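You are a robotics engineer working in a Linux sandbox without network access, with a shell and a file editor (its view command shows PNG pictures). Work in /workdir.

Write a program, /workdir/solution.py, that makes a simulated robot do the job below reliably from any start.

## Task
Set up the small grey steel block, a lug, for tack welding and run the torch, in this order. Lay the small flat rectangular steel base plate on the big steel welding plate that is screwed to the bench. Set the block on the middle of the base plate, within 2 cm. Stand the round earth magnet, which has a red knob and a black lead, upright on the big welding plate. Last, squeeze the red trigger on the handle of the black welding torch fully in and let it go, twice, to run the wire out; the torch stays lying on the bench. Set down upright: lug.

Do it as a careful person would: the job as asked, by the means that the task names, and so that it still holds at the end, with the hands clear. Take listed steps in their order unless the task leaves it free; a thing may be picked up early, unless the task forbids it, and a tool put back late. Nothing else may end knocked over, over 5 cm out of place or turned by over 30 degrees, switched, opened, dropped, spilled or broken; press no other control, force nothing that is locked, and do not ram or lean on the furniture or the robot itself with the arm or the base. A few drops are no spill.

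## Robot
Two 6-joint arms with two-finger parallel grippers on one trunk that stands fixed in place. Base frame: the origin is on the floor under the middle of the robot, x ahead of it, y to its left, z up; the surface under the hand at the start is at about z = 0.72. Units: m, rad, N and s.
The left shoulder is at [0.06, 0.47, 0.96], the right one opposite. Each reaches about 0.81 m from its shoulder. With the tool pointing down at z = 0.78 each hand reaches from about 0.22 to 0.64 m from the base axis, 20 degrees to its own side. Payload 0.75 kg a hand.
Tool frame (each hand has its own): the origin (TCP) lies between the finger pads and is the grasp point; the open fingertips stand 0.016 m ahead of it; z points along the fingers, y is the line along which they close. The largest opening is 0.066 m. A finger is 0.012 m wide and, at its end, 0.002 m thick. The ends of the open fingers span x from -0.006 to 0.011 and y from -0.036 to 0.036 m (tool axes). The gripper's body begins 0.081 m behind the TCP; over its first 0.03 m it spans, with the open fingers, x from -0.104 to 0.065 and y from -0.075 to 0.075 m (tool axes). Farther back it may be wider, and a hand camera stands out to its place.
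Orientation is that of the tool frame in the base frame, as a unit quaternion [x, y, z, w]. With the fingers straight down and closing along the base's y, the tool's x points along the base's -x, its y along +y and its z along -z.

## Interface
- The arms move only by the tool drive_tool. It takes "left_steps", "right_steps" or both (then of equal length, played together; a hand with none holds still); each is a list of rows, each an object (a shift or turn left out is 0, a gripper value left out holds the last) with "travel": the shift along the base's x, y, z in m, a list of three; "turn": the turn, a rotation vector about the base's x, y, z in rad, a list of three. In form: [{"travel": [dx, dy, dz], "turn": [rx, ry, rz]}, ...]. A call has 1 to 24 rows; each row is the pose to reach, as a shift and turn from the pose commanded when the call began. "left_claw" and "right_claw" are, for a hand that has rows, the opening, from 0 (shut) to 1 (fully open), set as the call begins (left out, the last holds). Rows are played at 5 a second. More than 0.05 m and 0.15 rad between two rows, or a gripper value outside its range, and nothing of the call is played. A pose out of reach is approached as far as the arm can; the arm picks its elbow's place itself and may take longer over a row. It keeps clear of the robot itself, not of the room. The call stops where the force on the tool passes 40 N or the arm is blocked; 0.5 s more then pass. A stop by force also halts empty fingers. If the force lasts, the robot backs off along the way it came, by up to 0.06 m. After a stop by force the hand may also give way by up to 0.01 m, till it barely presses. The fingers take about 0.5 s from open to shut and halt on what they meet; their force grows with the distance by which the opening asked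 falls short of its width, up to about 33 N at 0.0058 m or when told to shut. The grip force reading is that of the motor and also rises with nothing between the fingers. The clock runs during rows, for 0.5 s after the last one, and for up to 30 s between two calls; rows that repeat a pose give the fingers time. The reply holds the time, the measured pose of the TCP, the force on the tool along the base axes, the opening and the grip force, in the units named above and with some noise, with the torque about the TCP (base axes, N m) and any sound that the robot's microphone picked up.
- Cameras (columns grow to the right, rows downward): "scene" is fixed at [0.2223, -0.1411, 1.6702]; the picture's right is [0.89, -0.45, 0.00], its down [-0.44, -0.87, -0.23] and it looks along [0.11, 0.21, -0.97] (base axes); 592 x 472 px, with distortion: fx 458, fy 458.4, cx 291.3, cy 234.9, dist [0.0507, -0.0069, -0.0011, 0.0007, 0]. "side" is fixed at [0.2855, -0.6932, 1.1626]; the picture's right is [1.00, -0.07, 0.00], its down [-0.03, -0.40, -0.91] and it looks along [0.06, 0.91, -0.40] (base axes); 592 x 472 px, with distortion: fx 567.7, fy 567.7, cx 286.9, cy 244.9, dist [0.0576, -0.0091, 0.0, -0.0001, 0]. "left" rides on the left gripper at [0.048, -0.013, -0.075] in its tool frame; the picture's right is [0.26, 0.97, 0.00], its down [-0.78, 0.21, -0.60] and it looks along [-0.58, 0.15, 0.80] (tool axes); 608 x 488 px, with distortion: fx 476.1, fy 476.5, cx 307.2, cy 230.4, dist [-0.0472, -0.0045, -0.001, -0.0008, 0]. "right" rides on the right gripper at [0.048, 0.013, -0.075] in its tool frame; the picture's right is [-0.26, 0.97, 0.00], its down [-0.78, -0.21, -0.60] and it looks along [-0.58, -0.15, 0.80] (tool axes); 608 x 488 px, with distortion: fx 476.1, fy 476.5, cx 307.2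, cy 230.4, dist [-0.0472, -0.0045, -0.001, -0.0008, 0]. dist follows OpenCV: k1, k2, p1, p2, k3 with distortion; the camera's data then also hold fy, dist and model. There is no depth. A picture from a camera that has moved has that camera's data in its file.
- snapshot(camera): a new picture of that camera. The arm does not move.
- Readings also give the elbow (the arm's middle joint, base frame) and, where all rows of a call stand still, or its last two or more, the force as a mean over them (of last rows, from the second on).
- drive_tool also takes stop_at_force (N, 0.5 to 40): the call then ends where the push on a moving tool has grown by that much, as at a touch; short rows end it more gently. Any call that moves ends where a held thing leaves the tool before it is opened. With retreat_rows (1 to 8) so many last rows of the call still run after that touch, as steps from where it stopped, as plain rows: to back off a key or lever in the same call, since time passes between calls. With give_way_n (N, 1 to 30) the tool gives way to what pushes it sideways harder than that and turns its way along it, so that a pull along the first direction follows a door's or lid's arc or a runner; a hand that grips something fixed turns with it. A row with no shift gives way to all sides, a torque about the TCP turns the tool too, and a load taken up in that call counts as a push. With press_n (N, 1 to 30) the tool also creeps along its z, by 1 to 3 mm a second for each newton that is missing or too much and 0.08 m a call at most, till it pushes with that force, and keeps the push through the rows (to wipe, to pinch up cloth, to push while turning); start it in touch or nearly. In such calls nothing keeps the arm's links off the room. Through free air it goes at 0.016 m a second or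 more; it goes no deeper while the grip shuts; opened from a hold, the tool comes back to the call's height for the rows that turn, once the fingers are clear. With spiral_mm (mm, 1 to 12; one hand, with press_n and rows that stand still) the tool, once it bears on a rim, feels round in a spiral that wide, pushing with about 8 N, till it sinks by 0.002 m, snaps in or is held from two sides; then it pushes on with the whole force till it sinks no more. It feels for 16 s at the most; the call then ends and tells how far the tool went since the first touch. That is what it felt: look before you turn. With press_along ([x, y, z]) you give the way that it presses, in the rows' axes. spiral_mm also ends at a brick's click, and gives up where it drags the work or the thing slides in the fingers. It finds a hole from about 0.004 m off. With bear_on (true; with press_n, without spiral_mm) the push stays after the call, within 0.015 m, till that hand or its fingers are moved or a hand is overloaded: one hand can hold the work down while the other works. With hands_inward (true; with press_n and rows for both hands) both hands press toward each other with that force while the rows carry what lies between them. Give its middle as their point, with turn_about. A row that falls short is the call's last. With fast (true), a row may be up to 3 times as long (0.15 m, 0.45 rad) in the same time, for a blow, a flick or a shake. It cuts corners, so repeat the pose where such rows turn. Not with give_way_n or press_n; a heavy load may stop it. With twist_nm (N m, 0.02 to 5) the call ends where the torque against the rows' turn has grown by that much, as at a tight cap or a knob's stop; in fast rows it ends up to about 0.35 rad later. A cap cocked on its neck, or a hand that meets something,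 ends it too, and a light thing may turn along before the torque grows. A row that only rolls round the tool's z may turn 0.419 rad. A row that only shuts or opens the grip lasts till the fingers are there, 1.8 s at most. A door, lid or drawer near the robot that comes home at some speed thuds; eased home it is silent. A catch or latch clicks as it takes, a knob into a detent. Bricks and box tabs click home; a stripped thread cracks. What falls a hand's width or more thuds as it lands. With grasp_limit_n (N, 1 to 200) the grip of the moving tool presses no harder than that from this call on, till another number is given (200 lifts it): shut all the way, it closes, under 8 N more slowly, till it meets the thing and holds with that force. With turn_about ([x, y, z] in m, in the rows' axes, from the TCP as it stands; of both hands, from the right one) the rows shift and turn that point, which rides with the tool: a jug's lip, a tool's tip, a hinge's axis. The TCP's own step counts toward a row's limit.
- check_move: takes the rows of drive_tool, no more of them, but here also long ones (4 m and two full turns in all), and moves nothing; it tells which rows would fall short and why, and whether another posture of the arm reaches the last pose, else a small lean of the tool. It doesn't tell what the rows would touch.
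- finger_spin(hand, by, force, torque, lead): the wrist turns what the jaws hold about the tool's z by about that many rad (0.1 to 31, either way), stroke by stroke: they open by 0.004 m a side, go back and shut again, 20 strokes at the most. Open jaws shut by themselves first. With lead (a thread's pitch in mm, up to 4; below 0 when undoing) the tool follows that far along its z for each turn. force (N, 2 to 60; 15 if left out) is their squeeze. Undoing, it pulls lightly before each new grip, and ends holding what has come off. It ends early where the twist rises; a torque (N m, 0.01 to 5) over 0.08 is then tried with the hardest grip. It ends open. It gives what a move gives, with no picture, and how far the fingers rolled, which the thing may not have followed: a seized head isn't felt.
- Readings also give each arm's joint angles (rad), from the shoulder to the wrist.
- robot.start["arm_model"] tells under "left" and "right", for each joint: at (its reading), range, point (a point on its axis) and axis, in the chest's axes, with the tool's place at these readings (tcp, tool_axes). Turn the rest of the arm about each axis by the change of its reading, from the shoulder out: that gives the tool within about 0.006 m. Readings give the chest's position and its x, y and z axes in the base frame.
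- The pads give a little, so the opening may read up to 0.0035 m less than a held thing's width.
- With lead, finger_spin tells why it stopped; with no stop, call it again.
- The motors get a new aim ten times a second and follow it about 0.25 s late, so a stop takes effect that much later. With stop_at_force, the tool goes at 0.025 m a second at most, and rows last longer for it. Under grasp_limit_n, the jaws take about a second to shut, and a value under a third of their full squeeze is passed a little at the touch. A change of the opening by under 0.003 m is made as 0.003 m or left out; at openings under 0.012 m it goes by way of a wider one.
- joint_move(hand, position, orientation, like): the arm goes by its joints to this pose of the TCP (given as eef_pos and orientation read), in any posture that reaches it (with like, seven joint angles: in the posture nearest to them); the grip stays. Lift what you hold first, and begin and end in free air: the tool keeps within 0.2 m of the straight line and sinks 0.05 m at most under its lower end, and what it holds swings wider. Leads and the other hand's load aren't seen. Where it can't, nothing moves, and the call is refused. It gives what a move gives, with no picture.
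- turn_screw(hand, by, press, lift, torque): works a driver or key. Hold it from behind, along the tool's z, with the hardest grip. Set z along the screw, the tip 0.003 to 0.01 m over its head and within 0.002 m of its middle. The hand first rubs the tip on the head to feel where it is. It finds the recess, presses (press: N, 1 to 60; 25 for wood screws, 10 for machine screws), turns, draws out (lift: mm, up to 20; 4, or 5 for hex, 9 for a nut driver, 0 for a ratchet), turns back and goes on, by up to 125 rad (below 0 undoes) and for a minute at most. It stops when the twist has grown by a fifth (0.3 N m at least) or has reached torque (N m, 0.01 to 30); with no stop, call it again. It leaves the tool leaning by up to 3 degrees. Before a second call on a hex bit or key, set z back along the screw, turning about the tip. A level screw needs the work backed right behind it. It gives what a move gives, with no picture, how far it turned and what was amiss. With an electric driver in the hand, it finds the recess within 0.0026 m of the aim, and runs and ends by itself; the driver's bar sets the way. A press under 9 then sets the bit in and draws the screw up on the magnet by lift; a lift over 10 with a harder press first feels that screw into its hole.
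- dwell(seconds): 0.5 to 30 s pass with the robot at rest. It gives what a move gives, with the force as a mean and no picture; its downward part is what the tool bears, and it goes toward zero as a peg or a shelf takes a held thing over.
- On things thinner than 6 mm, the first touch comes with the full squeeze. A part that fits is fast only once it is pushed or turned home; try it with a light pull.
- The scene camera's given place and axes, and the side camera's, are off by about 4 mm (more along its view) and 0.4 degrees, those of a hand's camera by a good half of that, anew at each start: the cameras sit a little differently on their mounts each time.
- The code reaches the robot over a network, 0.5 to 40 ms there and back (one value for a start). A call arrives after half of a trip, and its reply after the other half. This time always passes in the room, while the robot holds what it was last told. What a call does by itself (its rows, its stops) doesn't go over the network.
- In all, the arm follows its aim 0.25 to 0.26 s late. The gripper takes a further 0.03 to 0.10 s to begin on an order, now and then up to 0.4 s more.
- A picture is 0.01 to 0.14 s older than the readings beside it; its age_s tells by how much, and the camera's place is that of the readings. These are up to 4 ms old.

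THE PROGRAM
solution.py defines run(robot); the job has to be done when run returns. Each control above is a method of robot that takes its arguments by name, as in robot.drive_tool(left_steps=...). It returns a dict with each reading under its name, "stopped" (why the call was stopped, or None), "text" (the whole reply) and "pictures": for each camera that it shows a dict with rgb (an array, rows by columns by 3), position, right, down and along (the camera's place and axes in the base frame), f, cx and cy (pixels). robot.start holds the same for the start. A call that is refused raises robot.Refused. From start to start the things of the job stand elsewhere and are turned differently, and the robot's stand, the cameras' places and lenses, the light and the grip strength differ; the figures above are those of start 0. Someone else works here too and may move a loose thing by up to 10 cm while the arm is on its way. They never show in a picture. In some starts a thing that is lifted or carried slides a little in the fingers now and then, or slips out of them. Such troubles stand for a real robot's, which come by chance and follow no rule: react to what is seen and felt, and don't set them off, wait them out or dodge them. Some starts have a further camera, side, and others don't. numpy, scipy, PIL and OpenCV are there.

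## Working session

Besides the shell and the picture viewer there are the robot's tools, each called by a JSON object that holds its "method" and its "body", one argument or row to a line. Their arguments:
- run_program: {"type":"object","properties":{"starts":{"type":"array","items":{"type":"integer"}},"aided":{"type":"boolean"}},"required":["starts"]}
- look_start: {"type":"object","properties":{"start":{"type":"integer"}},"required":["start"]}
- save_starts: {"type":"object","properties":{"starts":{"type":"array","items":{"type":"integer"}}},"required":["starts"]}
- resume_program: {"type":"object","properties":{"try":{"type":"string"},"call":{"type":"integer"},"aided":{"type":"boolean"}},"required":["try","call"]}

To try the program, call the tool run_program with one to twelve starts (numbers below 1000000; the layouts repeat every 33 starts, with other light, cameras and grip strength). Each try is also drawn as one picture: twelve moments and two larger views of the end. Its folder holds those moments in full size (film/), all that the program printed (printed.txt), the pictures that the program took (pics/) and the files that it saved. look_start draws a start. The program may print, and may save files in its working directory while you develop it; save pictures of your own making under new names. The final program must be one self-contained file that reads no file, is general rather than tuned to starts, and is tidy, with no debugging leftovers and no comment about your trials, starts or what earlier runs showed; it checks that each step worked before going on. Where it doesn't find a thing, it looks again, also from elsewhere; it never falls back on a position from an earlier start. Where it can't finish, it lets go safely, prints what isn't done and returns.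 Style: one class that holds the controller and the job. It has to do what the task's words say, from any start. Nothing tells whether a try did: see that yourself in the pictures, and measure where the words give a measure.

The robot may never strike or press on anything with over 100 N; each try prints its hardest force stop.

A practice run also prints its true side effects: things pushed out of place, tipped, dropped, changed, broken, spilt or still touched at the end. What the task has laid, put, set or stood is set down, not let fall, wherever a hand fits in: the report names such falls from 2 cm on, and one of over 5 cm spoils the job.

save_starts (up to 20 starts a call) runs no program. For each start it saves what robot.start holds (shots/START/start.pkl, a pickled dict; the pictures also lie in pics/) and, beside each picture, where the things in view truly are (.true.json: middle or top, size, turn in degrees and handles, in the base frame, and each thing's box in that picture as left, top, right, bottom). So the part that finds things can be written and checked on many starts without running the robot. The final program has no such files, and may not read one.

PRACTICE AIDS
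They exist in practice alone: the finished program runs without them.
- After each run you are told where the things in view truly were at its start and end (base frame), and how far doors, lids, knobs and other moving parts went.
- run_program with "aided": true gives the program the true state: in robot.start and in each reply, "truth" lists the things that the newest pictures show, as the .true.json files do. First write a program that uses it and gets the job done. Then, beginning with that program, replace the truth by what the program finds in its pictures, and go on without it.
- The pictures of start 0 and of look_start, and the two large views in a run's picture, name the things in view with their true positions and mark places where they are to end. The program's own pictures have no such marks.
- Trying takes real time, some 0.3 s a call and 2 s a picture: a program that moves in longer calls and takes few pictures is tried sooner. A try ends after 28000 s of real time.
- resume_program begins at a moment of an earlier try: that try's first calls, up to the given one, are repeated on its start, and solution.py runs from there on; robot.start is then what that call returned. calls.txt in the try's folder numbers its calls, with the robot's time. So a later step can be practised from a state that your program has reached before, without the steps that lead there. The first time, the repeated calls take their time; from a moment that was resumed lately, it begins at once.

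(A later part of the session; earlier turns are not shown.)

```bash
cd /workdir; cp runs/046_start247/solution.py solution.py; grep -E "PLAN|Setback|earth magnet|DRAG" runs/065_start280/trace.txt | cut -c1-150 | uniq | head -50; echo; for s in 313 346 379 412 445; do echo == $s; grep -E "PLAN (earth|slide|draw)|Setback|earth magnet" runs/065_start$s/trace.txt | sed -e 's/SURVEY #[0-9]* earth magnet/ seen/' | cut -c1-100 | awk '{k=$1 substr($2,1,4)} k!=p {print} {p=k}'; done
```

```text
SURVEY #5 earth magnet  (622.1,-138.2,720) 0.0 0.91/0.25 (615.6,-604.8,720) 0.0
PLAN steel base plate left cost 0.8 turn 180 lean 10 goal (584.9,343.2,732) 140.0
Setback: the left hand stopped in row 7 (left hand): the held thing left the tool; the commanded pose is now the measured one.
SURVEY #18 earth magnet  (622.2,-138.3,720) 0.0 0.90/0.25 (615.6,-604.8,720) 0.0
PLAN steel base plate left cost 0.9 turn 0 lean -10 goal (585.1,313.2,732) 130.0
Setback: the left hand stopped in row 14 (left hand): the held thing left the tool; the commanded pose is now the measured one.
SURVEY #37 earth magnet  (622.8,-138.5,720) 0.0 0.89/0.25 (615.6,-604.8,720) 0.0
PLAN steel base plate left cost 1.8 turn 0 lean -10 goal (584.9,343.2,732) 140.0
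SURVEY #68 earth magnet  (622.1,-138.2,720) 0.0 0.91/0.29 (614.6,-605.5,720) 0.0
PLAN steel lug left cost 0.4 turn 180 lean 10 goal (586.4,345.0,740) 150.0
Setback: the hand does not see the thing as it was.
SURVEY #80 earth magnet  (622.2,-138.3,720) 0.0 0.90/0.25 (615.6,-604.8,720) 0.0
PLAN steel lug left cost 0.5 turn 180 lean 10 goal (588.8,343.2,740) 160.0
Setback: the left hand stopped in row 7 (left hand): the held thing left the tool; the commanded pose is now the measured one.
SURVEY #98 earth magnet  (622.1,-138.2,720) 0.0 0.89/0.25 (615.6,-604.8,720) 0.0
PLAN steel lug left cost 0.7 turn 90 lean -10 goal (584.0,346.8,740) 110.0
SURVEY #136 earth magnet  (622.1,-138.2,720) 0.0 0.90/0.29 (614.6,-605.5,720) 0.0
PLAN earth magnet right cost 11.8 turn 10 lean 40 goal (430.0,40.0,720) 20.0
PLAN draw in
SURVEY #174 earth magnet  (610.6,-167.2,720) 0.0 0.91/0.29 (614.6,-605.5,720) 0.0
PLAN earth magnet right cost 11.6 turn 20 lean 30 goal (430.0,40.0,720) 30.0
SURVEY #217 earth magnet  (278.2,-64.3,720) 0.0 0.65/0.29 (614.6,-605.5,720) 0.0
PLAN earth magnet left cost 1.0 turn 80 lean -30 goal (556.0,173.0,732) 30.0
Setback: the hand does not see the thing as it was.
SURVEY #230 earth magnet  (278.6,-65.4,720) 0.0 0.56/0.25 (615.6,-604.8,720) 0.0
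PLAN earth magnet left cost 1.0 turn 260 lean 30 goal (556.1,143.0,732) 40.0
Setback: the hand does not see the thing as it was.
SURVEY #245 earth magnet  (278.2,-64.3,720) 0.0 0.55/0.21 (614.6,-605.5,720) 0.0
PLAN earth magnet left cost 1.6 turn 310 lean 20 goal (555.8,203.0,732) 0.0
Setback: the hand does not see the thing as it was.
SURVEY #260 earth magnet  (278.6,-65.4,720) 0.0 0.51/0.00 []
PLAN earth magnet left cost 2.2 turn 90 lean -20 goal (555.8,203.0,732) 30.0
Setback: the hand does not see the thing as it was.
SURVEY #276 earth magnet  (278.6,-65.4,720) 0.0 0.51/0.25 (615.6,-604.8,720) 0.0
PLAN earth magnet left cost 2.5 turn 240 lean 40 goal (556.1,143.0,732) 50.0
Setback: the hand does not see the thing as it was.
SURVEY #293 earth magnet  (278.6,-65.4,720) 0.0 0.51/0.25 (615.6,-604.8,720) 0.0
PLAN earth magnet left cost 3.0 turn 60 lean -30 goal (556.0,173.0,732) 50.0
Setback: the hand does not see the thing as it was.
SURVEY #308 earth magnet  (278.2,-64.3,720) 0.0 0.55/0.25 (615.6,-604.8,720) 0.0
PLAN earth magnet left cost 3.1 turn 270 lean 20 goal (555.8,203.0,732) 40.0
Setback: the hand does not see the thing as it was.
SURVEY #323 earth magnet  (278.6,-65.4,720) 0.0 0.51/0.25 (615.6,-604.8,720) 0.0
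PLAN earth magnet left cost 3.4 turn 320 lean 20 goal (555.8,203.0,732) 0.0
Setback: the hand does not see the thing as it was.
SURVEY #339 earth magnet  (278.2,-64.3,720) 0.0 0.55/0.25 (615.6,-604.8,720) 0.0
PLAN earth magnet left cost 3.7 turn 260 lean 50 goal (556.3,113.0,732) 30.0
Setback: the hand does not see the thing as it was.
SURVEY #360 earth magnet  (278.6,-65.4,720) 0.0 0.51/0.25 (615.6,-604.8,720) 0.0
PLAN earth magnet left cost 4.3 turn 90 lean -20 goal (555.8,203.0,732) 30.0

== 313
 seen  (627.2,-143.4,720) 0.0 0.93/0.00 []
Setback: the hand does not see the thing as it was.
 seen  (627.2,-143.4,720) 0.0 0.93/0.00 []
PLAN earth magnet right cost 12.6 turn 10 lean 40 goal (430.0,10.0,720) 10.0
 seen  (439.4,-20.2,720) 0.0 0.84/0.00 []
PLAN earth magnet left cost 1.5 turn 150 lean -30 goal (561.5,137.1,732) 20.0
 seen  (572.3,127.8,732) 0.0 0.91/0.00 []
== 346
 seen  (622.2,-142.3,720) 0.0 0.87/0.00 []
PLAN earth magnet right cost 12.5 turn 10 lean 40 goal (430.0,10.0,720) 10.0
 seen  (448.1,-14.8,720) 0.0 0.85/0.00 []
PLAN earth magnet left cost 1.5 turn 150 lean -30 goal (557.3,139.0,732) 20.0
 seen  (561.5,127.8,732) 0.0 0.92/0.00 []
== 379
 seen  (621.4,-135.6,720) 0.0 0.95/0.00 []
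Setback: the left hand stopped in row 24 (left hand): the held thing left the tool; the commanded po
 seen  (621.4,-135.6,720) 0.0 0.95/0.00 []
PLAN earth magnet right cost 12.5 turn 10 lean 40 goal (430.0,40.0,720) 20.0
Setback: the fingers shut to 0.0588 m.
 seen  (619.2,-122.8,720) 0.0 0.88/0.00 []
Setback: the hand does not see the thing as it was.
 seen  (619.9,-122.9,720) 0.0 0.90/0.00 []
 seen  (618.9,-122.5,720) 0.0 0.90/0.00 []
PLAN earth magnet right cost 13.1 turn 10 lean 50 goal (430.0,40.0,720) 10.0
Setback: the right hand stopped in row 24 (right hand): the held thing left the tool; the commanded 
 seen  (623.7,-113.1,720) 0.0 0.90/0.00 []
PLAN earth magnet right cost 14.2 turn 10 lean 50 goal (430.0,40.0,720) 10.0
 seen  (450.6,25.0,720) 0.0 0.79/0.00 []
PLAN earth magnet left cost 1.0 turn 100 lean -30 goal (554.5,175.9,732) 10.0
 seen  (563.9,171.6,732) 0.0 0.92/0.00 []
 seen  (562.6,171.9,732) 0.0 0.88/0.00 []
== 412
 seen  (629.1,-144.0,720) 0.0 0.90/0.00 []
PLAN earth magnet right cost 12.8 turn 10 lean 40 goal (430.0,10.0,720) 10.0
Setback: the fingers shut to 0.0585 m.
 seen  (624.0,-133.5,720) 0.0 0.85/0.00 []
PLAN earth magnet right cost 13.7 turn 10 lean 50 goal (460.0,40.0,720) 10.0
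Setback: the right hand stopped in row 18 (right hand): the force on the tool passed its limit at 40
 seen  (633.3,-133.5,720) 0.0 0.85/0.00 []
PLAN earth magnet right cost 15.0 turn 10 lean 50 goal (460.0,40.0,720) 10.0
Setback: the earth magnet has slipped from the fingers.
 seen  (490.6,17.6,720) 0.0 0.77/0.00 []
PLAN earth magnet left cost 1.7 turn 120 lean -30 goal (564.0,165.6,732) 0.0
 seen  (582.1,146.8,732) 0.0 0.85/0.00 []
== 445
 seen  (623.6,-138.2,720) 0.0 0.98/0.00 []
 seen  (624.0,-138.7,720) 0.0 0.97/0.00 []
 seen  (623.7,-138.3,720) 0.0 0.97/0.00 []
PLAN earth magnet right cost 12.6 turn 10 lean 40 goal (430.0,10.0,720) 10.0
PLAN draw in
 seen  (619.0,-180.7,720) 0.0 0.97/0.00 []
PLAN earth magnet right cost 11.9 turn 20 lean 30 goal (430.0,10.0,720) 10.0
 seen  (437.7,10.8,720) 0.0 0.85/0.00 []
PLAN earth magnet left cost 1.1 turn 160 lean -30 goal (561.3,142.9,732) 10.0
 seen  (577.0,130.4,732) 0.0 1.00/0.00 []
```

View /workdir/runs/065_start280/film.png

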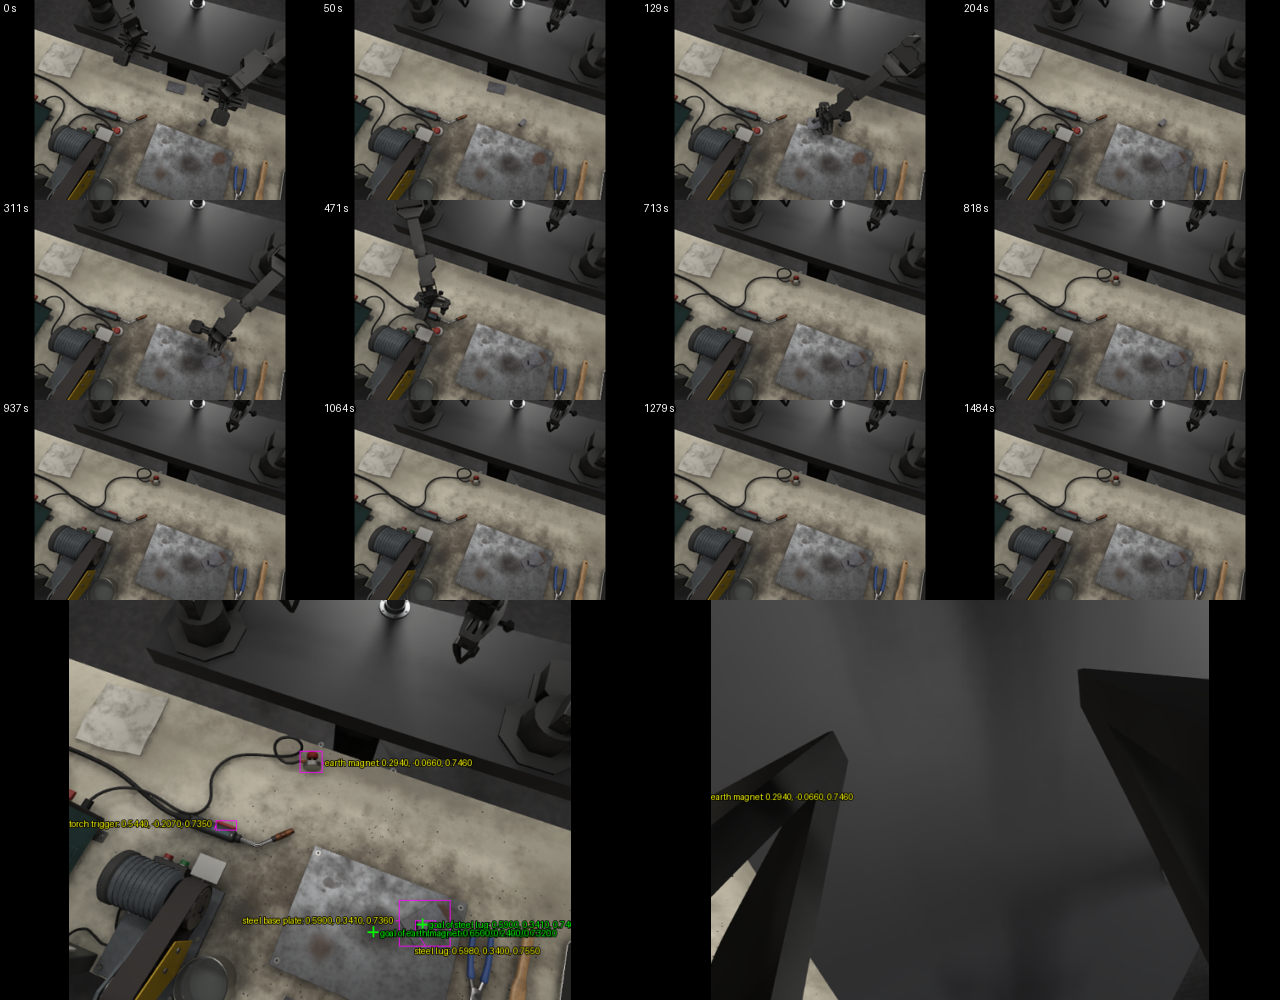

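```bash
cd /workdir; ls runs | tail -12; md5sum solution.py; wc -l dev/p1.py dev/p1b.py dev/p2.py dev/p3.py
```

```text
059_start247
060_start247
061_start247
062_start247
063_start247
064_start247
065_start280
065_start313
065_start346
065_start379
065_start412
065_start445
664dc0067dfbffc581e646ebf151f113  solution.py
  380 dev/p1.py
   84 dev/p1b.py
  337 dev/p2.py
  780 dev/p3.py
 1581 total
```

```bash
cd /workdir; cat dev/p3.py
```

```text
# ---------------------------------------------------------------- the job

GRIP_WIDTHS = {BASE_PLATE: (0.0555, 0.0615), MAGNET: (0.027, 0.041)}
NAMES = {TORCH_HANDLE: "torch", MAGNET: "earth magnet", BASE_PLATE: "base plate", LUG: "lug"}
STEPS = {BASE_PLATE: "laying the base plate on the welding plate",
         LUG: "setting the lug on the middle of the base plate",
         MAGNET: "standing the earth magnet on the welding plate",
         TORCH_HANDLE: "squeezing the torch's trigger twice"}
ROUNDS = 20   # of looking and acting, before the job is given up


class Setback(Exception):
    """A move or a grasp went wrong; the job lets go, looks again and tries anew."""


class Job:
    """Drives the arms, watches the bench and works through the steps."""

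    def __init__(self, robot):
        self.robot, self.reading = robot, robot.start
        self.arms = {}
        for hand in HANDS:
            place, axes = self.read_pose(hand)
            view = make_view(robot.start["pictures"][hand])
            mount = (axes.T @ (view.pos - place), axes.T @ view.rot)
            self.arms[hand] = SimpleNamespace(
                joints=joint_angles(hand, place, axes), side=np.zeros(6), lead=np.zeros(6),
                stickiness=0.044, tilt=np.eye(3), rise=0.0, drift=np.zeros(5), given_mount=mount,
                mount=mount, mount_share=0.6, parked=False, at_work=False, carrying=None)
        self.plate = self.torch_home = None
        self.laid = np.zeros(3)   # where the base plate was last set down
        self.things, self.last_seen = {}, {}
        self.lug_tops, self.lug_up = [], UP   # how the lug's top looks, and where it points
        self.done = set()
        self.squeezes, self.slides = 0, {MAGNET: 0, TORCH_HANDLE: 0}
        self.attempt = None   # the hand at work and the pose that it is making for
        self.failures = []    # the attempts that ended in a setback

    # ---- moving

    def read_pose(self, hand):
        return (np.array(self.reading[f"{hand}_eef_pos"]),
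                Rotation.from_quat(self.reading[f"{hand}_orientation"]).as_matrix())

    def true_pose(self, hand):
        """The reading, less the errors of height and tilt that the hand's camera has shown."""
        place, axes = self.read_pose(hand)
        return place + self.arms[hand].rise * UP, self.arms[hand].tilt @ axes

    def pose(self, hand):
        return pose_of(*self.true_pose(hand))

    def aim(self, hand):
        """The pose that the hand strives for: its own in free air, a deeper one in touch."""
        arm = self.arms[hand]
        place, axes = tool_pose(hand, arm.joints)
        return pose_of(place + arm.rise * UP, arm.tilt @ axes)

    def width(self, hand):
        return self.reading[f"{hand}_width"]

    def play(self, hand, rows, **options):
        """One call of drive_tool; the last row is repeated so that the arm comes to rest."""
        steps = [{"travel": list(map(float, travel)), "turn": list(map(float, turn))}
                 for travel, turn in rows + rows[-1:]]
        try:
            self.reading = self.robot.drive_tool(**{f"{hand}_steps": steps}, **options)
            trouble = self.reading["stopped"]
        except self.robot.Refused as refusal:
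            trouble = f"was refused a move: {refusal}"
        if trouble:
            arm = self.arms[hand]
            arm.joints = joint_angles(hand, *self.read_pose(hand))
            arm.side, arm.lead, arm.at_work = np.zeros(6), np.zeros(6), True
            raise Setback(f"the {hand} hand {trouble}")

    def orders_for(self, hand, path, bend):
        """The joint angles to order along a path, offset for sag and friction.

        A joint that rests is eased first, so that it offsets the friction of the one that moves.
        """
        arm = self.arms[hand]

        def order():
            sag, lag = soft_joints(arm.joints, arm.stickiness)
            return arm.joints - sag + arm.lead * lag

        orders = [order()]
        for target in joint_angles(hand, path[:, :3] - arm.rise * UP, arm.tilt.T @ tool_axes(path)):
            for q, alone in in_turns(arm.joints, target, bend):
                change = q - arm.joints
                arm.side = np.clip(arm.side + change / 0.002, -1, 1)
                lead = arm.side.copy()
                if alone:
                    resting = LIFT + ELBOW - alone
                    arm.lead[resting] = lead[resting] = 0.7 * arm.side[alone]
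                    orders.append(order())
                arm.joints, arm.lead = q, lead
                travel, turn = np.linalg.norm(step_between(hand, orders[-1], order()), axis=1)
                count = 1 + int(max(travel / 0.045, turn / 0.14,
                                    abs(change[ELBOW]) / (0.03 * max(q[ELBOW], 0.6) ** 2)))
                orders += list(np.linspace(orders[-1], order(), count + 1)[1:])
                orders += [order()] * bool(alone)
        return orders

    def drive(self, hand, stops, touching=False, sliding=False, stride=0.03):
        """Go through these stops, and learn the shoulder's friction from short, free moves.

        In free air the next move starts from the reading, so that errors do not add up;
        in touch it starts from the aim, so that the push stays. A slide keeps its height.
        """
        arm = self.arms[hand]
        arm.parked = False
        first, first_side = arm.joints, arm.side
        path = path_through(hand, [self.aim(hand), *stops], stride)
        orders = self.orders_for(hand, path, None if sliding else min(3 * stride, 0.05))
        for begin in range(0, len(orders) - 1, 23):
            self.play(hand, [step_between(hand, orders[begin], order)
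                             for order in orders[begin + 1:begin + 24]])
        if not (touching or sliding):
            last, arm.joints = arm.joints, joint_angles(hand, *self.read_pose(hand))
            if arm.carrying is None and np.abs(last - first).max() < 0.2:
                lag = ((last - arm.joints) * (arm.side - first_side))[LIFT]
                arm.stickiness = np.clip(arm.stickiness + 0.25 * lag, 0.025, 0.06)

    def move(self, hand, goal, within=np.inf, stride=0.02):
        """Go straight to a pose in free air, and correct until it is met within a distance."""
        places = []
        for _ in range(3):
            self.drive(hand, [goal], stride=stride)
            places.append(self.pose(hand)[:3])
            miss = np.linalg.norm(places[-1] - goal[:3])
            if miss < within:
                return
        if miss > max(0.006, np.linalg.norm(places[-1] - places[-2])):
            raise Setback(f"something is in the way of the {hand} hand")

    def travel(self, hand, goal):
        """Take the empty hand to a pose, over whatever is in the way; the other one is parked."""
        for other in HANDS:
            if other != hand:
                self.park(other)
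        self.arms[hand].drift = np.zeros(5)
        self.drive(hand, best_route(hand, self.aim(hand), goal, self.obstacles()))

    def park(self, hand):
        """Fold an arm over the platform, where it hides nothing of the bench."""
        arm = self.arms[hand]
        if not arm.parked:
            arm.tilt, arm.rise = np.eye(3), 0.0
            self.drive(hand, best_route(hand, self.aim(hand), PARKED[hand], self.obstacles()))
            arm.parked = True

    def set_fingers(self, hand, opening, force=200):
        """Open (1) or shut (0) the fingers, and give them time; returns their width."""
        self.play(hand, [(np.zeros(3), np.zeros(3))] * 3, grasp_limit_n=force,
                  **{f"{hand}_claw": opening})
        return self.width(hand)

    def touch_down(self, hand, goal):
        """Lower the hand to a pose, and on until something bears it or a magnet snaps on."""
        try:
            self.drive(hand, [raised(goal, 0.008)], touching=True, stride=0.008)
            for _ in range(14):
                before = self.pose(hand)[2]
                self.drive(hand, [raised(self.aim(hand), -0.005)], touching=True)
                height = self.pose(hand)[2]
                push = before - self.aim(hand)[2]
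                if before - height < 0.002 and push > (0.005 if height < goal[2] + 0.01 else 0.025):
                    return
        except Setback:
            if self.pose(hand)[2] < goal[2] + 0.02:
                return
            raise
        raise Setback("nothing was there to bear the hand")

    def let_go(self, hand):
        """Ease off the push, open the fingers and draw them back."""
        arm = self.arms[hand]
        holding, arm.carrying = arm.carrying is not None, None
        if holding:
            self.drive(hand, [raised(self.aim(hand), 0.002)], touching=True)
        self.set_fingers(hand, 1.0)
        here = self.pose(hand)
        self.move(hand, here + 0.06 * way_up(hand, here - arm.drift, self.fixtures()), stride=0.012)
        arm.at_work = False

    def put_down(self, hand):
        """Set a held thing down on the free bench below it, or at the nearer end of its way."""
        ends = self.arms[hand].carrying
        for count in range(3):
            here = self.pose(hand)
            goal = raised(here, ends[0][2] - here[2])
            room = distance_to(self.obstacles() + [extent(self.plate)], np.r_[here[:2], BENCH_Z])
            try:
                if count < 2 and room < 0.06:
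                    goal = min(ends, key=lambda end: np.linalg.norm(end[:2] - here[:2]))
                    if np.linalg.norm(goal[:2] - here[:2]) > 0.02:
                        self.drive(hand, [raised(goal, max(here[2] - goal[2], 0.035))])
                self.touch_down(hand, goal)
                return
            except Setback as setback:
                print(f"Setback: {setback}.")

    def withdraw(self):
        """Set down whatever a hand still holds, take the hands off the work and park them."""
        for hand, arm in self.arms.items():
            if arm.carrying is not None and self.width(hand) > 0.01:
                self.put_down(hand)
            if arm.at_work:
                self.let_go(hand)
        for hand in HANDS:
            self.park(hand)

    def fixtures(self):
        return [(thing_at((0, 0), 0, 0, None), PLATFORM)] + [
            (self.plate, box) for box in FIXTURES if self.plate is not None]

    def obstacles(self, without=None):
        boxes = self.fixtures()
        for kind, thing in self.things.items():
            shape = TORCH if kind == TORCH_HANDLE else [extent(thing)[1]]
            boxes += [(thing, box) for box in shape if kind != without]
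        return boxes

    def room(self, kind, gap):
        """What a grasp of this thing has to keep clear of; the big plate's rim counts mildly."""
        rim = thing_at(self.plate.foot, BENCH_Z - 0.006, self.plate.yaw, WELDING_PLATE)
        return SimpleNamespace(obstacles=self.obstacles(kind) + [extent(rim)], gap=gap,
                               failures=self.failures)

    # ---- looking

    def look(self, camera):
        """A new view; a hand's camera is placed by where it sees its own fingertips."""
        view = make_view(self.robot.snapshot(camera=camera)["pictures"][camera])
        if camera not in HANDS:
            return view
        arm, shut = self.arms[camera], (OPENING - self.width(camera)) / 2
        if shut < 0.0005:
            view.pos, view.rot = arm.given_mount
            fingers = [("dark", FINGER_OUTLINE * [1, side, 1]) for side in (-1, 1)]
            change, share = fit_camera(view, fingers, view.pos, np.repeat([0.003, 0.004], 3),
                                       (32, 16, 8, 4, 2.5), closed=False)
            if share > arm.mount_share:
                fitted = moved_view(view, view.pos, change)
                arm.mount, arm.mount_share = (fitted.pos, fitted.rot), share
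        view.pos, view.rot = arm.mount
        for side in (-1, 1):
            hide(view, (np.vstack([FINGER_OUTLINE, FINGER_ROOT]) - [0, shut, 0]) * [1, side, 1], 5)
        place, axes = self.true_pose(camera)
        view.pos, view.rot = place + axes @ view.pos, axes @ view.rot
        return view

    def sight(self, hand, thing, radius):
        """Find a thing again with the hand's camera, and learn how far off the hand's reading is.

        Returns the thing in that hand's own reckoning, or None.
        """
        arm, view, pivot = self.arms[hand], self.look(hand), self.true_pose(hand)[0]
        seen = closer_look(view, thing, pivot, radius)
        if seen is None:
            return None
        thing, turn, rise = seen
        arm.tilt, arm.rise = turn @ arm.tilt, arm.rise + rise
        if thing.size == LUG:
            error = np.r_[rise * UP, Rotation.from_matrix(turn).as_rotvec()]
            self.note_top(mottling(moved_view(view, pivot, error), thing))
        return thing

    def note_top(self, pattern):
        """Learn the lug's top from the first looks, to tell it from its underside after a fall."""
        if len(self.lug_tops) < 2:
            self.lug_tops.append(pattern)
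        likeness = max(top @ way for top in self.lug_tops for way in (pattern, pattern[::-1]))
        in_doubt = self.failures or self.lug_up[2] < 0.9
        self.lug_up = -UP if in_doubt and likeness < 0.4 else UP

    def expect(self, hand, thing, radius):
        """The same, for a thing that has to be there, and as it was.

        The arm's drift keeps count of how far its reckoning lies from that of the plan.
        """
        seen = self.sight(hand, thing, radius)
        if seen is None or seen.size != thing.size or abs(wrap(seen.yaw - thing.yaw)) > 0.5:
            raise Setback("the hand does not see the thing as it was")
        self.arms[hand].drift[:3] += seen.foot - thing.foot
        return seen

    def visits(self, spot, distance, count):
        """Hold a hand's camera over a spot, each time from another side; yields that hand."""
        poses = np.stack(np.broadcast_arrays(*spot, YAWS[:, None], LEANS), -1)
        poses = backed(poses, distance, 0.4 * distance)
        costs = np.array([awkwardness(hand, poses, self.obstacles()) + 3 * (LEANS + 0.2) ** 2
                          + np.abs(joint_angles(hand, poses[..., :3], tool_axes(poses))
                                   - arm.joints).sum(-1) / 20 for hand, arm in self.arms.items()])
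        costs += 0.4 * np.sin(YAWS * len(self.failures))[:, None]   # new sides after a setback
        for _ in range(count if np.isfinite(costs.min()) else 0):
            hand, yaw, lean = np.unravel_index(costs.argmin(), costs.shape)
            costs += 2 * np.maximum(np.cos(YAWS - YAWS[yaw]), 0)[:, None]
            self.travel(HANDS[hand], poses[yaw, lean])
            yield HANDS[hand]

    def inspect(self, thing):
        """A thing as a hand sees it from close by, or None if it is not there.

        A lug by the base plate is measured from that plate, which cancels the hand's own error.
        """
        base, found = self.things.get(BASE_PLATE), None
< truncated lines 312-487 >
...tacles(kind))
        up, across, _ = best_route(hand, start, end, obstacles, load)
        bearings = self.take_bearings(hand, end) if kind == LUG and on_steel(goal) else None

        taken = self.pick(hand, thing, plan.turn, plan.lean)
        arm.carrying, self.attempt = [taken], (hand, start)
        lost = min(self.width(hand), 0.032 if kind == MAGNET else 1) - 0.005
        if kind == MAGNET and not self.bears_weight(hand):
            self.draw_in(hand, taken)
            return
        self.move(hand, taken + up - start, 0.008, stride=0.01)
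        if bearings:
            place, arm.tilt, arm.rise = bearings
        arm.carrying, self.attempt = [taken, place], (hand, end)
        if self.width(hand) > lost:
            self.drive(hand, [raised(place, across[2] - end[2])], stride=0.02)
            self.move(hand, raised(place, 0.026), 0.012 if kind == MAGNET else 0.005)
        if self.width(hand) < lost:
            raise Setback(f"the {NAMES[kind]} has slipped from the fingers")
        self.touch_down(hand, place)
        self.things[kind] = goal
        if kind == BASE_PLATE:
            self.laid = goal.foot
        if kind == LUG:
            self.lug_up = tool_axes(end) @ tool_axes(start).T @ self.lug_up
        if kind == MAGNET and on_steel(goal):
            self.hold_flat(hand)
        self.let_go(hand)

    def hold_flat(self, hand):
        """Slide the fingers down the knob onto the magnet's foot, and part them a little there.

        Otherwise its lead may tip it and draw it off before it clings.
        """
        ajar, self.arms[hand].carrying = (self.width(hand) + 0.004) / OPENING, None
        low = raised(self.pose(hand), -0.024)
        with contextlib.suppress(Setback):
            self.set_fingers(hand, 0.0, force=5)
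            self.drive(hand, [low], touching=True, stride=0.006)
        self.set_fingers(hand, ajar)

    def bears_weight(self, hand):
        """Try to lift what the hand holds; at full stretch the arm may be too weak for it."""
        arm, taken = self.arms[hand], self.pose(hand)
        with contextlib.suppress(Setback):
            self.drive(hand, [raised(taken, 0.028)], touching=True, stride=0.01)
        if self.pose(hand)[2] < taken[2] + 0.004:
            return False
        arm.joints = joint_angles(hand, *self.read_pose(hand))
        return True

    def end_slide(self, hand):
        """Ease off the pull on a thing that has been slid, and let go."""
        self.drive(hand, [self.pose(hand)], sliding=True)
        self.arms[hand].carrying = None
        self.let_go(hand)

    def draw_in(self, hand, taken):
        """Slide the magnet over free bench toward the shoulder, to lift it from there."""
        foot, shoulder = self.things[MAGNET].foot, SHOULDER[hand]
        shifts = circles((0.02, 0), (0.04, 0), (0.06, 0))
        ways = foot + np.linspace(0.5, 1, 3)[:, None, None] * shifts
        gaps = distance_to(self.obstacles(MAGNET) + [extent(self.plate)], ways).min(0)
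        costs = np.linalg.norm(foot + shifts - shoulder, axis=1) + 5 * np.maximum(0.035 - gaps, 0)
        self.drive(hand, [taken, taken + np.r_[shifts[costs.argmin()], 0, 0]],
                   sliding=True, stride=0.004)
        self.end_slide(hand)

    def slide_magnet(self, room):
        """Slide the magnet in from the welding plate's rim, where it clings too hard to be lifted.

        Only the waist has the strength to spare, so the way is an arc round the shoulder.
        """
        thing, options = self.things[MAGNET], []
        for hand, swing in itertools.product(HANDS, np.linspace(-0.11, 0.11, 12)):
            turns = bearing_of(hand, thing.foot) + YAWS[::18] - thing.yaw
            end = SHOULDER[hand] + about(2, swing) @ (thing.foot - SHOULDER[hand])
            costs = (grasp_costs(hand, MAGNET, thing.foot, thing.yaw + turns, room)[0]
                     + grasp_costs(hand, MAGNET, end, thing.yaw + turns + swing, room)[0]
                     + 600 * np.maximum(self.overhang(end) + 0.015, 0).sum() + 10 * abs(swing))
            turn, lean = np.unravel_index(costs.argmin(), costs.shape)
            if distance_to(higher_than(PLATE_Z, room.obstacles), end) > 0.035:
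                options.append((costs.min(), hand, swing, turns[turn], LEANS[lean]))
        cost, hand, swing, turn, lean = min(options, default=[np.inf] * 5)
        if np.isinf(cost):
            return False
        self.slides[MAGNET] += 1
        taken = self.pick(hand, thing, turn, lean)
        pull, way = 0.02, np.sign(swing)
        for _ in range(40):
            gone = way * (bearing_of(hand, self.pose(hand)) - bearing_of(hand, taken))
            if gone > abs(swing):
                break
            pull = min(pull + 0.02, gone + 0.105)   # a steady pull, short of the force stop
            self.drive(hand, [swung(hand, taken, way * pull)], sliding=True, stride=0.006)
        self.drive(hand, [self.pose(hand)], sliding=True)
        self.hold_flat(hand)
        self.let_go(hand)
        return True

    def drag(self, feet, prices, limit, room):
        """Slide the base plate, with the fingertips on its top, to the best of these feet.

        This is for when taking hold of it where it lies would cost much more, namely `limit`.
        A plate that lies aslant would mislead the hand's camera, so the scene camera has to do.
        """
        thing = self.things[BASE_PLATE]
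        gaps = distance_to(higher_than(thing.foot[2], room.obstacles),
                           np.linspace(thing.foot, feet, 5)[1:])
        prices = (np.minimum(prices[:, round(thing.yaw / YAWS[1]) % len(YAWS)], 20)
                  + 30 * np.linalg.norm(feet - thing.foot, axis=1)
                  + 200 * np.maximum(0.045 - gaps, 0).sum(0))
        shift = feet[prices.argmin()] - thing.foot
        ends = thing.foot + BASE_PLATE[2] * UP + [0 * shift, shift]
        costs = np.array([grasp_costs(hand, BASE_PLATE, ends, YAWS, room).sum(0) for hand in HANDS])
        if np.isinf(costs.min()) or prices.min() + 5 > limit:
            return False
        hand, yaw, lean = np.unravel_index(costs.argmin(), costs.shape)
        hand, yaw, lean = HANDS[hand], YAWS[yaw], LEANS[lean]
        press = grasp_pose(BASE_PLATE, ends[0], yaw, lean)
        self.attempt = hand, press
        self.travel(hand, backed(press, 0.075, 0.02))
        by_sight = not self.lies_aslant(thing)
        if by_sight:
            thing = self.expect(hand, thing, 0.04)
            press = grasp_pose(BASE_PLATE, thing.foot + BASE_PLATE[2] * UP, yaw, lean)
        self.arms[hand].at_work = True
        self.move(hand, backed(press, 0.025))
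        if by_sight:
            self.expect(hand, thing, 0.0)
        self.set_fingers(hand, 0.35)
        self.touch_down(hand, press)
        pushed = self.aim(hand)
        pushed[2] = self.pose(hand)[2] - 0.012
        self.drive(hand, [pushed, pushed + np.r_[shift, 0, 0]], sliding=True, stride=0.008)
        self.move(hand, raised(self.pose(hand), 0.03))
        self.let_go(hand)
        return True

    # ---- the steps

    def stages(self, kind):
        """The free places on the bench from which a thing may be taken on, and their costs."""
        thing = self.things[kind]
        free = distance_to(self.obstacles(kind) + [extent(self.plate)], STAGES) - thing.size[0] / 2
        stages, free = STAGES[free > 0.02], free[free > 0.02]
        costs = (1.5 + 2 * np.linalg.norm(stages - thing.foot, axis=1)
                 + 40 * np.maximum(0.045 - free, 0))
        if kind == MAGNET:   # on this side of the torch, its lead would sweep the torch along
            beyond = -to_local(self.things[TORCH_HANDLE], stages)[:, 1]
            costs += 50 * np.maximum(beyond, 0)
        return stages, costs

    def goals(self, kind):
        """The feet at which a thing may be set down, and how unwelcome each is."""
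        if kind == LUG:
            return to_base(self.things[BASE_PLATE], [[0, 0, BASE_PLATE[2]]]), np.zeros(1)
        if kind == BASE_PLATE:
            spots = corners(np.linspace(-0.11, 0.04, 6), np.linspace(-0.07, 0.05, 5), (0.012,))
            prices = 4 * np.abs(spots[:, 0] + 0.08) + 3 * spots[:, 1]
        else:
            spots = corners(np.linspace(-0.09, 0.12, 8), np.linspace(-0.1, 0.08, 7), (0.012,))
            prices = 4 * (0.12 - spots[:, 0]) + 3 * (spots[:, 0] < 0.02)
        feet = to_base(self.plate, spots)
        if on_steel(self.things[kind]):
            prices = 20 * np.linalg.norm(feet - self.things[kind].foot, axis=1)
        free = distance_to(self.obstacles(kind), feet) > 0.07
        return feet[free], prices[free]

    def bring(self, kind, room):
        """Move a thing to its place, or to a stage on the bench from which it can get there."""
        thing = self.things[kind]
        if kind == MAGNET and on_steel(thing):
            return self.slide_magnet(room)
        tip = tipping(thing, self.lug_up) if kind == LUG else None
        feet, prices = self.stages(kind) if tip else self.goals(kind)
        prices = np.tile(prices[:, None], len(YAWS))
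        if self.lies_aslant(thing):
            spots = thing.foot + circles((0.07, 0), (0.1, 0)) - WELDING_PLATE[2] * UP
            spots = spots[distance_to([extent(self.plate)], spots) > 0.07]
            onward = onward_costs(kind, spots, feet, prices, room, tip)
            return self.drag(spots, onward, np.inf, room)
        plan = best_transfer(thing, feet, prices, room, tip)
        if plan.cost > 3:
            stages, detour = self.stages(kind)
            onward = onward_costs(thing.size, stages, feet, prices, room, tip) + detour[:, None]
            plan = min(plan, best_transfer(thing, stages, onward, room), key=lambda p: p.cost)
            if not on_steel(thing):
                feet, prices = stages, onward
            if kind == BASE_PLATE and self.drag(feet, prices, plan.cost, room):
                return True
        if np.isinf(plan.cost):
            return False
        self.transfer(kind, plan)
        return True

    def slide_torch_back(self, room):
        """If the earth lead has swept the torch along, slide it back by the rear of its handle."""
        torch, home, rear = self.things[TORCH_HANDLE], self.torch_home, np.array([0.06, 0, 0])
        if np.linalg.norm(torch.foot - home.foot) < 0.04 or self.slides[TORCH_HANDLE] >= 2:
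            return False
        costs = np.array([sum(grasp_costs(hand, TORCH_HANDLE, to_base(end, rear),
                                          np.array([end.yaw + np.pi]), room)[0, 0]
                              for end in (torch, home)) for hand in HANDS])
        if np.isinf(costs.min()):
            return False
        hand, lean = np.unravel_index(costs.argmin(), costs.shape)
        hand, lean = HANDS[hand], LEANS[lean]
        start, goal = (grasp_pose(TORCH_HANDLE, to_base(end, rear), end.yaw + np.pi, lean)
                       for end in (torch, home))
        self.slides[TORCH_HANDLE] += 1
        grasp = self.approach(hand, torch, np.pi, lean, rear)
        self.move(hand, grasp, 0.003, stride=0.008)
        if not 0.024 < self.set_fingers(hand, 0.0) < 0.04:
            raise Setback(f"the fingers shut to {self.width(hand)} m")
        self.drive(hand, [grasp + wrap(goal - start)], sliding=True, stride=0.008)
        self.end_slide(hand)
        return True

    def run_wire(self, room):
        """Squeeze the trigger against the handle until it has been fully in twice."""
        if self.slide_torch_back(room):
            return True
        torch = self.things[TORCH_HANDLE]
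        shifts = corners((0, -0.015, 0.015), (0, -0.007), (0,))
        costs = np.array([grasp_costs(hand, TORCH_HANDLE, to_base(torch, shifts),
                                      torch.yaw + YAWS[::18], room) for hand in HANDS])
        costs += 30 * np.abs(shifts).sum(1)[:, None, None]
        if np.isinf(costs.min()):
            return False
        hand, shift, turn, lean = np.unravel_index(costs.argmin(), costs.shape)
        hand = HANDS[hand]
        self.move(hand, self.approach(hand, torch, turn * np.pi, LEANS[lean], shifts[shift]),
                  0.002, stride=0.008)
        while self.squeezes < 2:
            width = self.set_fingers(hand, 0.0)
            if "click" not in str(self.reading.get("heard")) and not 0.031 < width < 0.0395:
                raise Setback(f"the trigger did not go in; the fingers shut to {width} m")
            self.squeezes += 1
            self.set_fingers(hand, 1.0)
        self.let_go(hand)
        return True

    def do_step(self, kind):
        """Work on a step with as wide a gap to the obstacles as lets a hand get at the thing."""
        for gap in GAPS:
            room = self.room(kind, gap)
            if self.run_wire(room) if kind == TORCH_HANDLE else self.bring(kind, room):
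                return
        raise Setback(f"no hand can get at the {NAMES[kind]}")

    def overhang(self, foot):
        """How far a foot lies outside the inner part of the welding plate, along and across it."""
        return np.abs(to_local(self.plate, foot)[:2] + 0.01) - [0.15, 0.11]

    def lies_aslant(self, thing):
        """Whether this is the base plate, half on the welding plate and half on the bench."""
        return (thing.size == BASE_PLATE and on_steel(thing)
                and not lies_over(self.plate, thing.foot, 0.004))

    def is_done(self, kind):
        """Whether this thing's step holds; one that held before is judged less strictly."""
        thing, slack = self.things[kind], 0.007 * (kind in self.done)
        if kind == TORCH_HANDLE:
            return self.squeezes >= 2
        if kind == LUG:
            off_middle = np.linalg.norm((thing.foot - self.things[BASE_PLATE].foot)[:2])
            upright = tipping(thing, self.lug_up) is None
            return upright and on_steel(thing) and off_middle < 0.012 + slack
        if kind == MAGNET and self.slides[MAGNET] >= 4:   # it will not go farther in
            return on_steel(thing)
        return self.overhang(thing.foot).max() < slack

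    def work(self):
        """Look, do the first step that does not hold yet, and so on until all of them hold."""
        for count in range(ROUNDS + 3):
            try:
                self.withdraw()
                if len(self.done) == len(STEPS) or count >= ROUNDS:
                    break
                self.attempt = None
                self.survey()
                self.done = {kind for kind in STEPS if self.is_done(kind)}
                if len(self.done) < len(STEPS):
                    self.do_step(next(kind for kind in STEPS if kind not in self.done))
            except Setback as setback:
                print(f"Setback: {setback}.")
                self.failures.append(self.attempt or (None, np.zeros(5)))
        left = [step for kind, step in STEPS.items() if kind not in self.done]
        print(f"Not done: {'; '.join(left)}." if left else "The job is done.")


def run(robot):
    Job(robot).work()
```

```bash
cd /workdir; sed -n 305,492p dev/p3.py
```

```text
    def inspect(self, thing):
        """A thing as a hand sees it from close by, or None if it is not there.

        A lug by the base plate is measured from that plate, which cancels the hand's own error.
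        """
        base, found = self.things.get(BASE_PLATE), None
        beside = shows_by_lines(thing) and np.linalg.norm(thing.foot - base.foot) < 0.11
        for hand in self.visits(thing.foot, 0.115, 2):
            mark = self.sight(hand, base, 0.04) if beside else None
            error = mark.foot - base.foot if mark else np.zeros(3)
            guess = thing_at(thing.foot + error, thing.foot[2], thing.yaw, thing.size)
            seen = self.sight(hand, guess, 0.07)
            if seen and (not shows_by_lines(seen) or lies_over(self.plate, seen.foot, 0.008)):
                found = seen
                found.foot -= error
                if mark or not beside:
                    break
        if found and beside:
            found.foot[2] = PLATE_Z + lies_over(base, found.foot) * BASE_PLATE[2]
        return found

    def credit(self, kind, thing, from_afar):
        """What the job's course so far adds to the score of a place where a thing seems to be."""
        doubts = sum(np.linalg.norm(pose[:2] - thing.foot[:2]) < 0.02 for _, pose in self.failures)
        credit = -0.1 * (thing.size != kind) - 0.05 * min(doubts, 2) * from_afar
        if self.lies_aslant(thing) or mimics_corner(self.plate, thing):   # only a fall leaves it so
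            credit -= 0.15 if self.failures and kind not in self.done else 1
        if kind == BASE_PLATE:
            credit += 0.15 * np.exp(-np.sum((thing.foot - self.laid) ** 2) / 0.025 ** 2)
        return credit

    def identify(self, kind, view, spot=None):
        """A thing's likeliest place in a fixed camera's view, or in a hand's view of a spot."""
        known = self.obstacles()
        if kind in (BASE_PLATE, LUG):
            for frame, box in known:
                hide(view, to_base(frame, corners(*box)), 2 if spot is None else 25)
        centre, radius = ((0.42, 0), 0.55) if spot is None else (spot, 0.25)
        levels = (BENCH_Z,) if kind == LUG else (BENCH_Z, PLATE_Z)
        sizes = LUGS if kind == LUG and self.failures else (kind,)
        found = [(score + self.credit(kind, thing, spot is None), thing)
                 for size, level in itertools.product(sizes, levels)
                 for score, thing in find_things(view, size, level, centre, radius)
                 if fits_level(self.plate, thing) and thing.foot[0] > PLATFORM[0][1]
                 and distance_to(known, thing.foot + 0.02 * UP) > 0.005]
        return likeliest(found, 0.58 if kind == BASE_PLATE else 0.5)

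    def fixed_view(self, camera):
        view = self.look(camera)
        hide(view, corners(*PLATFORM), 2)
        return view

    def further_views(self, near):
        """The side camera's view, then the hands' from over the bench, each with its spot."""
        if "side" in self.robot.start["pictures"]:
            yield self.fixed_view("side"), None
        for spot in nearest_first(LOOKOUTS, near):
            for hand in self.visits(spot, 0.28, 1):
                yield self.look(hand), spot

    def guesses(self, kind):
        """Places at which to look for a thing that the scene camera does not show."""
        last = self.last_seen.get(kind)
        near = last.foot if last else MIDDLE
        elsewhere = (self.identify(kind, view, spot) for view, spot in self.further_views(near))
        on_plate = []
        if kind == LUG:
            spots = np.vstack([self.things[BASE_PLATE].foot, to_base(self.plate, PLATE_SPOTS)])
            on_plate = [thing_at(spot, PLATE_Z, 0, LUG) for spot in nearest_first(spots, near)
                        if lies_over(self.plate, spot)]
        return itertools.chain(*(([last], on_plate, elsewhere) if last else (elsewhere, on_plate)))

    def locate(self, kind, scene):
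        """Find a thing. The scene camera's word will do, save for a lug that has been handled."""
        thing, last = self.identify(kind, scene), self.last_seen.get(kind)
        if thing and not (kind == LUG and (self.failures or last and on_steel(last))):
            return thing
        for guess in filter(None, itertools.chain([thing], self.guesses(kind))):
            thing = self.inspect(guess)
            if thing:
                return thing
        raise Setback(f"the {NAMES[kind]} is nowhere to be seen")

    def survey(self):
        """Find the welding plate, once, and all things anew."""
        scene = self.fixed_view("scene")
        if self.plate is None:
            views = itertools.chain([(scene, None)], self.further_views(MIDDLE))
            self.plate = next(filter(None, (find_welding_plate(view) for view, _ in views)), None)
        if self.plate is None:
            raise Setback("the welding plate is nowhere to be seen")
        self.last_seen.update(self.things)
        self.things = {}
        for kind in NAMES:
            self.things[kind] = self.locate(kind, scene)
        self.torch_home = self.torch_home or self.things[TORCH_HANDLE]

    # ---- handling

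    def approach(self, hand, thing, turn, lean, shift=np.zeros(3)):
        """Bring the open fingers just over a thing, by sight; returns the pose on it."""
        def grasp():
            return grasp_pose(thing.size, to_base(thing, shift), thing.yaw + turn, lean)

        self.attempt = hand, grasp()
        self.travel(hand, backed(grasp(), 0.085, 0.025))
        thing = self.expect(hand, thing, 0.045)
        clear = 0.016 if thing.size == BASE_PLATE else 0.03
        self.arms[hand].at_work = True
        self.move(hand, backed(grasp(), clear + 0.012))
        for _ in range(4):
            thing = self.expect(hand, thing, 0.0)
            self.move(hand, backed(grasp(), clear), 0.003, stride=0.008)
            miss = (self.pose(hand) - grasp())[:3] @ tool_axes(grasp())
            if abs(miss[1]) < (0.0008 if thing.size == BASE_PLATE else 0.002):
                break
        return grasp()

    def approach_knob(self, hand, thing, turn, lean):
        """The same for the magnet, from above: a hand that met its stiff lead would shove it off.

        Close by, the lead may hide the knob; then the look before has to do.
        """
        def grasp():
            return grasp_pose(MAGNET, thing.foot, thing.yaw + turn, lean)

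        self.attempt = hand, grasp()
        way = way_up(hand, grasp(), self.fixtures())
        self.travel(hand, vantage(hand, grasp(), self.obstacles()))
        thing = self.expect(hand, thing, 0.045)
        self.arms[hand].at_work = True
        self.move(hand, grasp() + 0.06 * way, 0.008)
        for height in (0.022, 0.006):
            self.move(hand, grasp() + height * way, 0.005, stride=0.008)
            thing = self.sight(hand, thing, 0.0) or thing
        return grasp()

    def straddle(self, hand, grasp):
        """Lower the fingertips to the bench on both sides of the base plate, which barely fits."""
        aim, across = grasp, np.r_[tool_axes(grasp)[:, 1], 0, 0]
        for _ in range(3):
            self.drive(hand, [raised(aim, -0.003)], touching=True, stride=0.006)
            miss = self.pose(hand) - grasp
            if miss[2] < 0.007:
                return
            aim = aim - 0.5 * (miss @ across) * across
            self.move(hand, backed(aim, 0.016), 0.003, stride=0.008)
        raise Setback("a fingertip keeps landing on the base plate")

    def pick(self, hand, thing, turn, lean):
        """Take hold of a thing and check the grip by its width; returns the hand's pose."""
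        approach = self.approach_knob if thing.size == MAGNET else self.approach
        grasp = approach(hand, thing, turn, lean)
        if thing.size == BASE_PLATE:
            self.straddle(hand, grasp)
        else:
            self.move(hand, grasp, 0.0035, stride=0.005)
        across = thing.size[1] if abs(np.cos(turn)) > 0.7 else thing.size[0]
        least, most = GRIP_WIDTHS.get(thing.size, (across - 0.0045, across + 0.002))
        if not least < self.set_fingers(hand, 0.0) < most:
            raise Setback(f"the fingers shut to {self.width(hand)} m")
        return self.pose(hand)

    def take_bearings(self, hand, place):
        """Look at the base plate from over the pose in which the lug is to be set on it.

        Returns that pose in the hand's own reckoning, with the hand's tilt and rise there.
        """
        arm, base = self.arms[hand], self.things[BASE_PLATE]
        self.attempt = hand, place
        self.travel(hand, vantage(hand, place, self.obstacles()))
        seen = self.expect(hand, base, 0.04)
        return place + np.r_[seen.foot - base.foot, 0, 0], arm.tilt, arm.rise

    def transfer(self, kind, plan):
        """Take a thing, carry it low and set it down as planned."""
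        thing, goal, hand, arm = self.things[kind], plan.goal, plan.hand, self.arms[plan.hand]
        start = grasp_pose(thing.size, thing.foot, thing.yaw + plan.turn, plan.lean)
        end = place = grasp_pose(goal.size, goal.foot, goal.yaw + plan.turn, plan.last_lean)
        underside = to_base(thing, top_face(thing.size) * [1, 1, 0])
        load = np.c_[(underside - start[:3]) @ tool_axes(start), np.zeros(4)]
        obstacles = higher_than(max(thing.foot[2], goal.foot[2]), self.obstacles(kind))
        up, across, _ = best_route(hand, start, end, obstacles, load)
        bearings = self.take_bearings(hand, end) if kind == LUG and on_steel(goal) else None

        taken = self.pick(hand, thing, plan.turn, plan.lean)
        arm.carrying, self.attempt = [taken], (hand, start)
```

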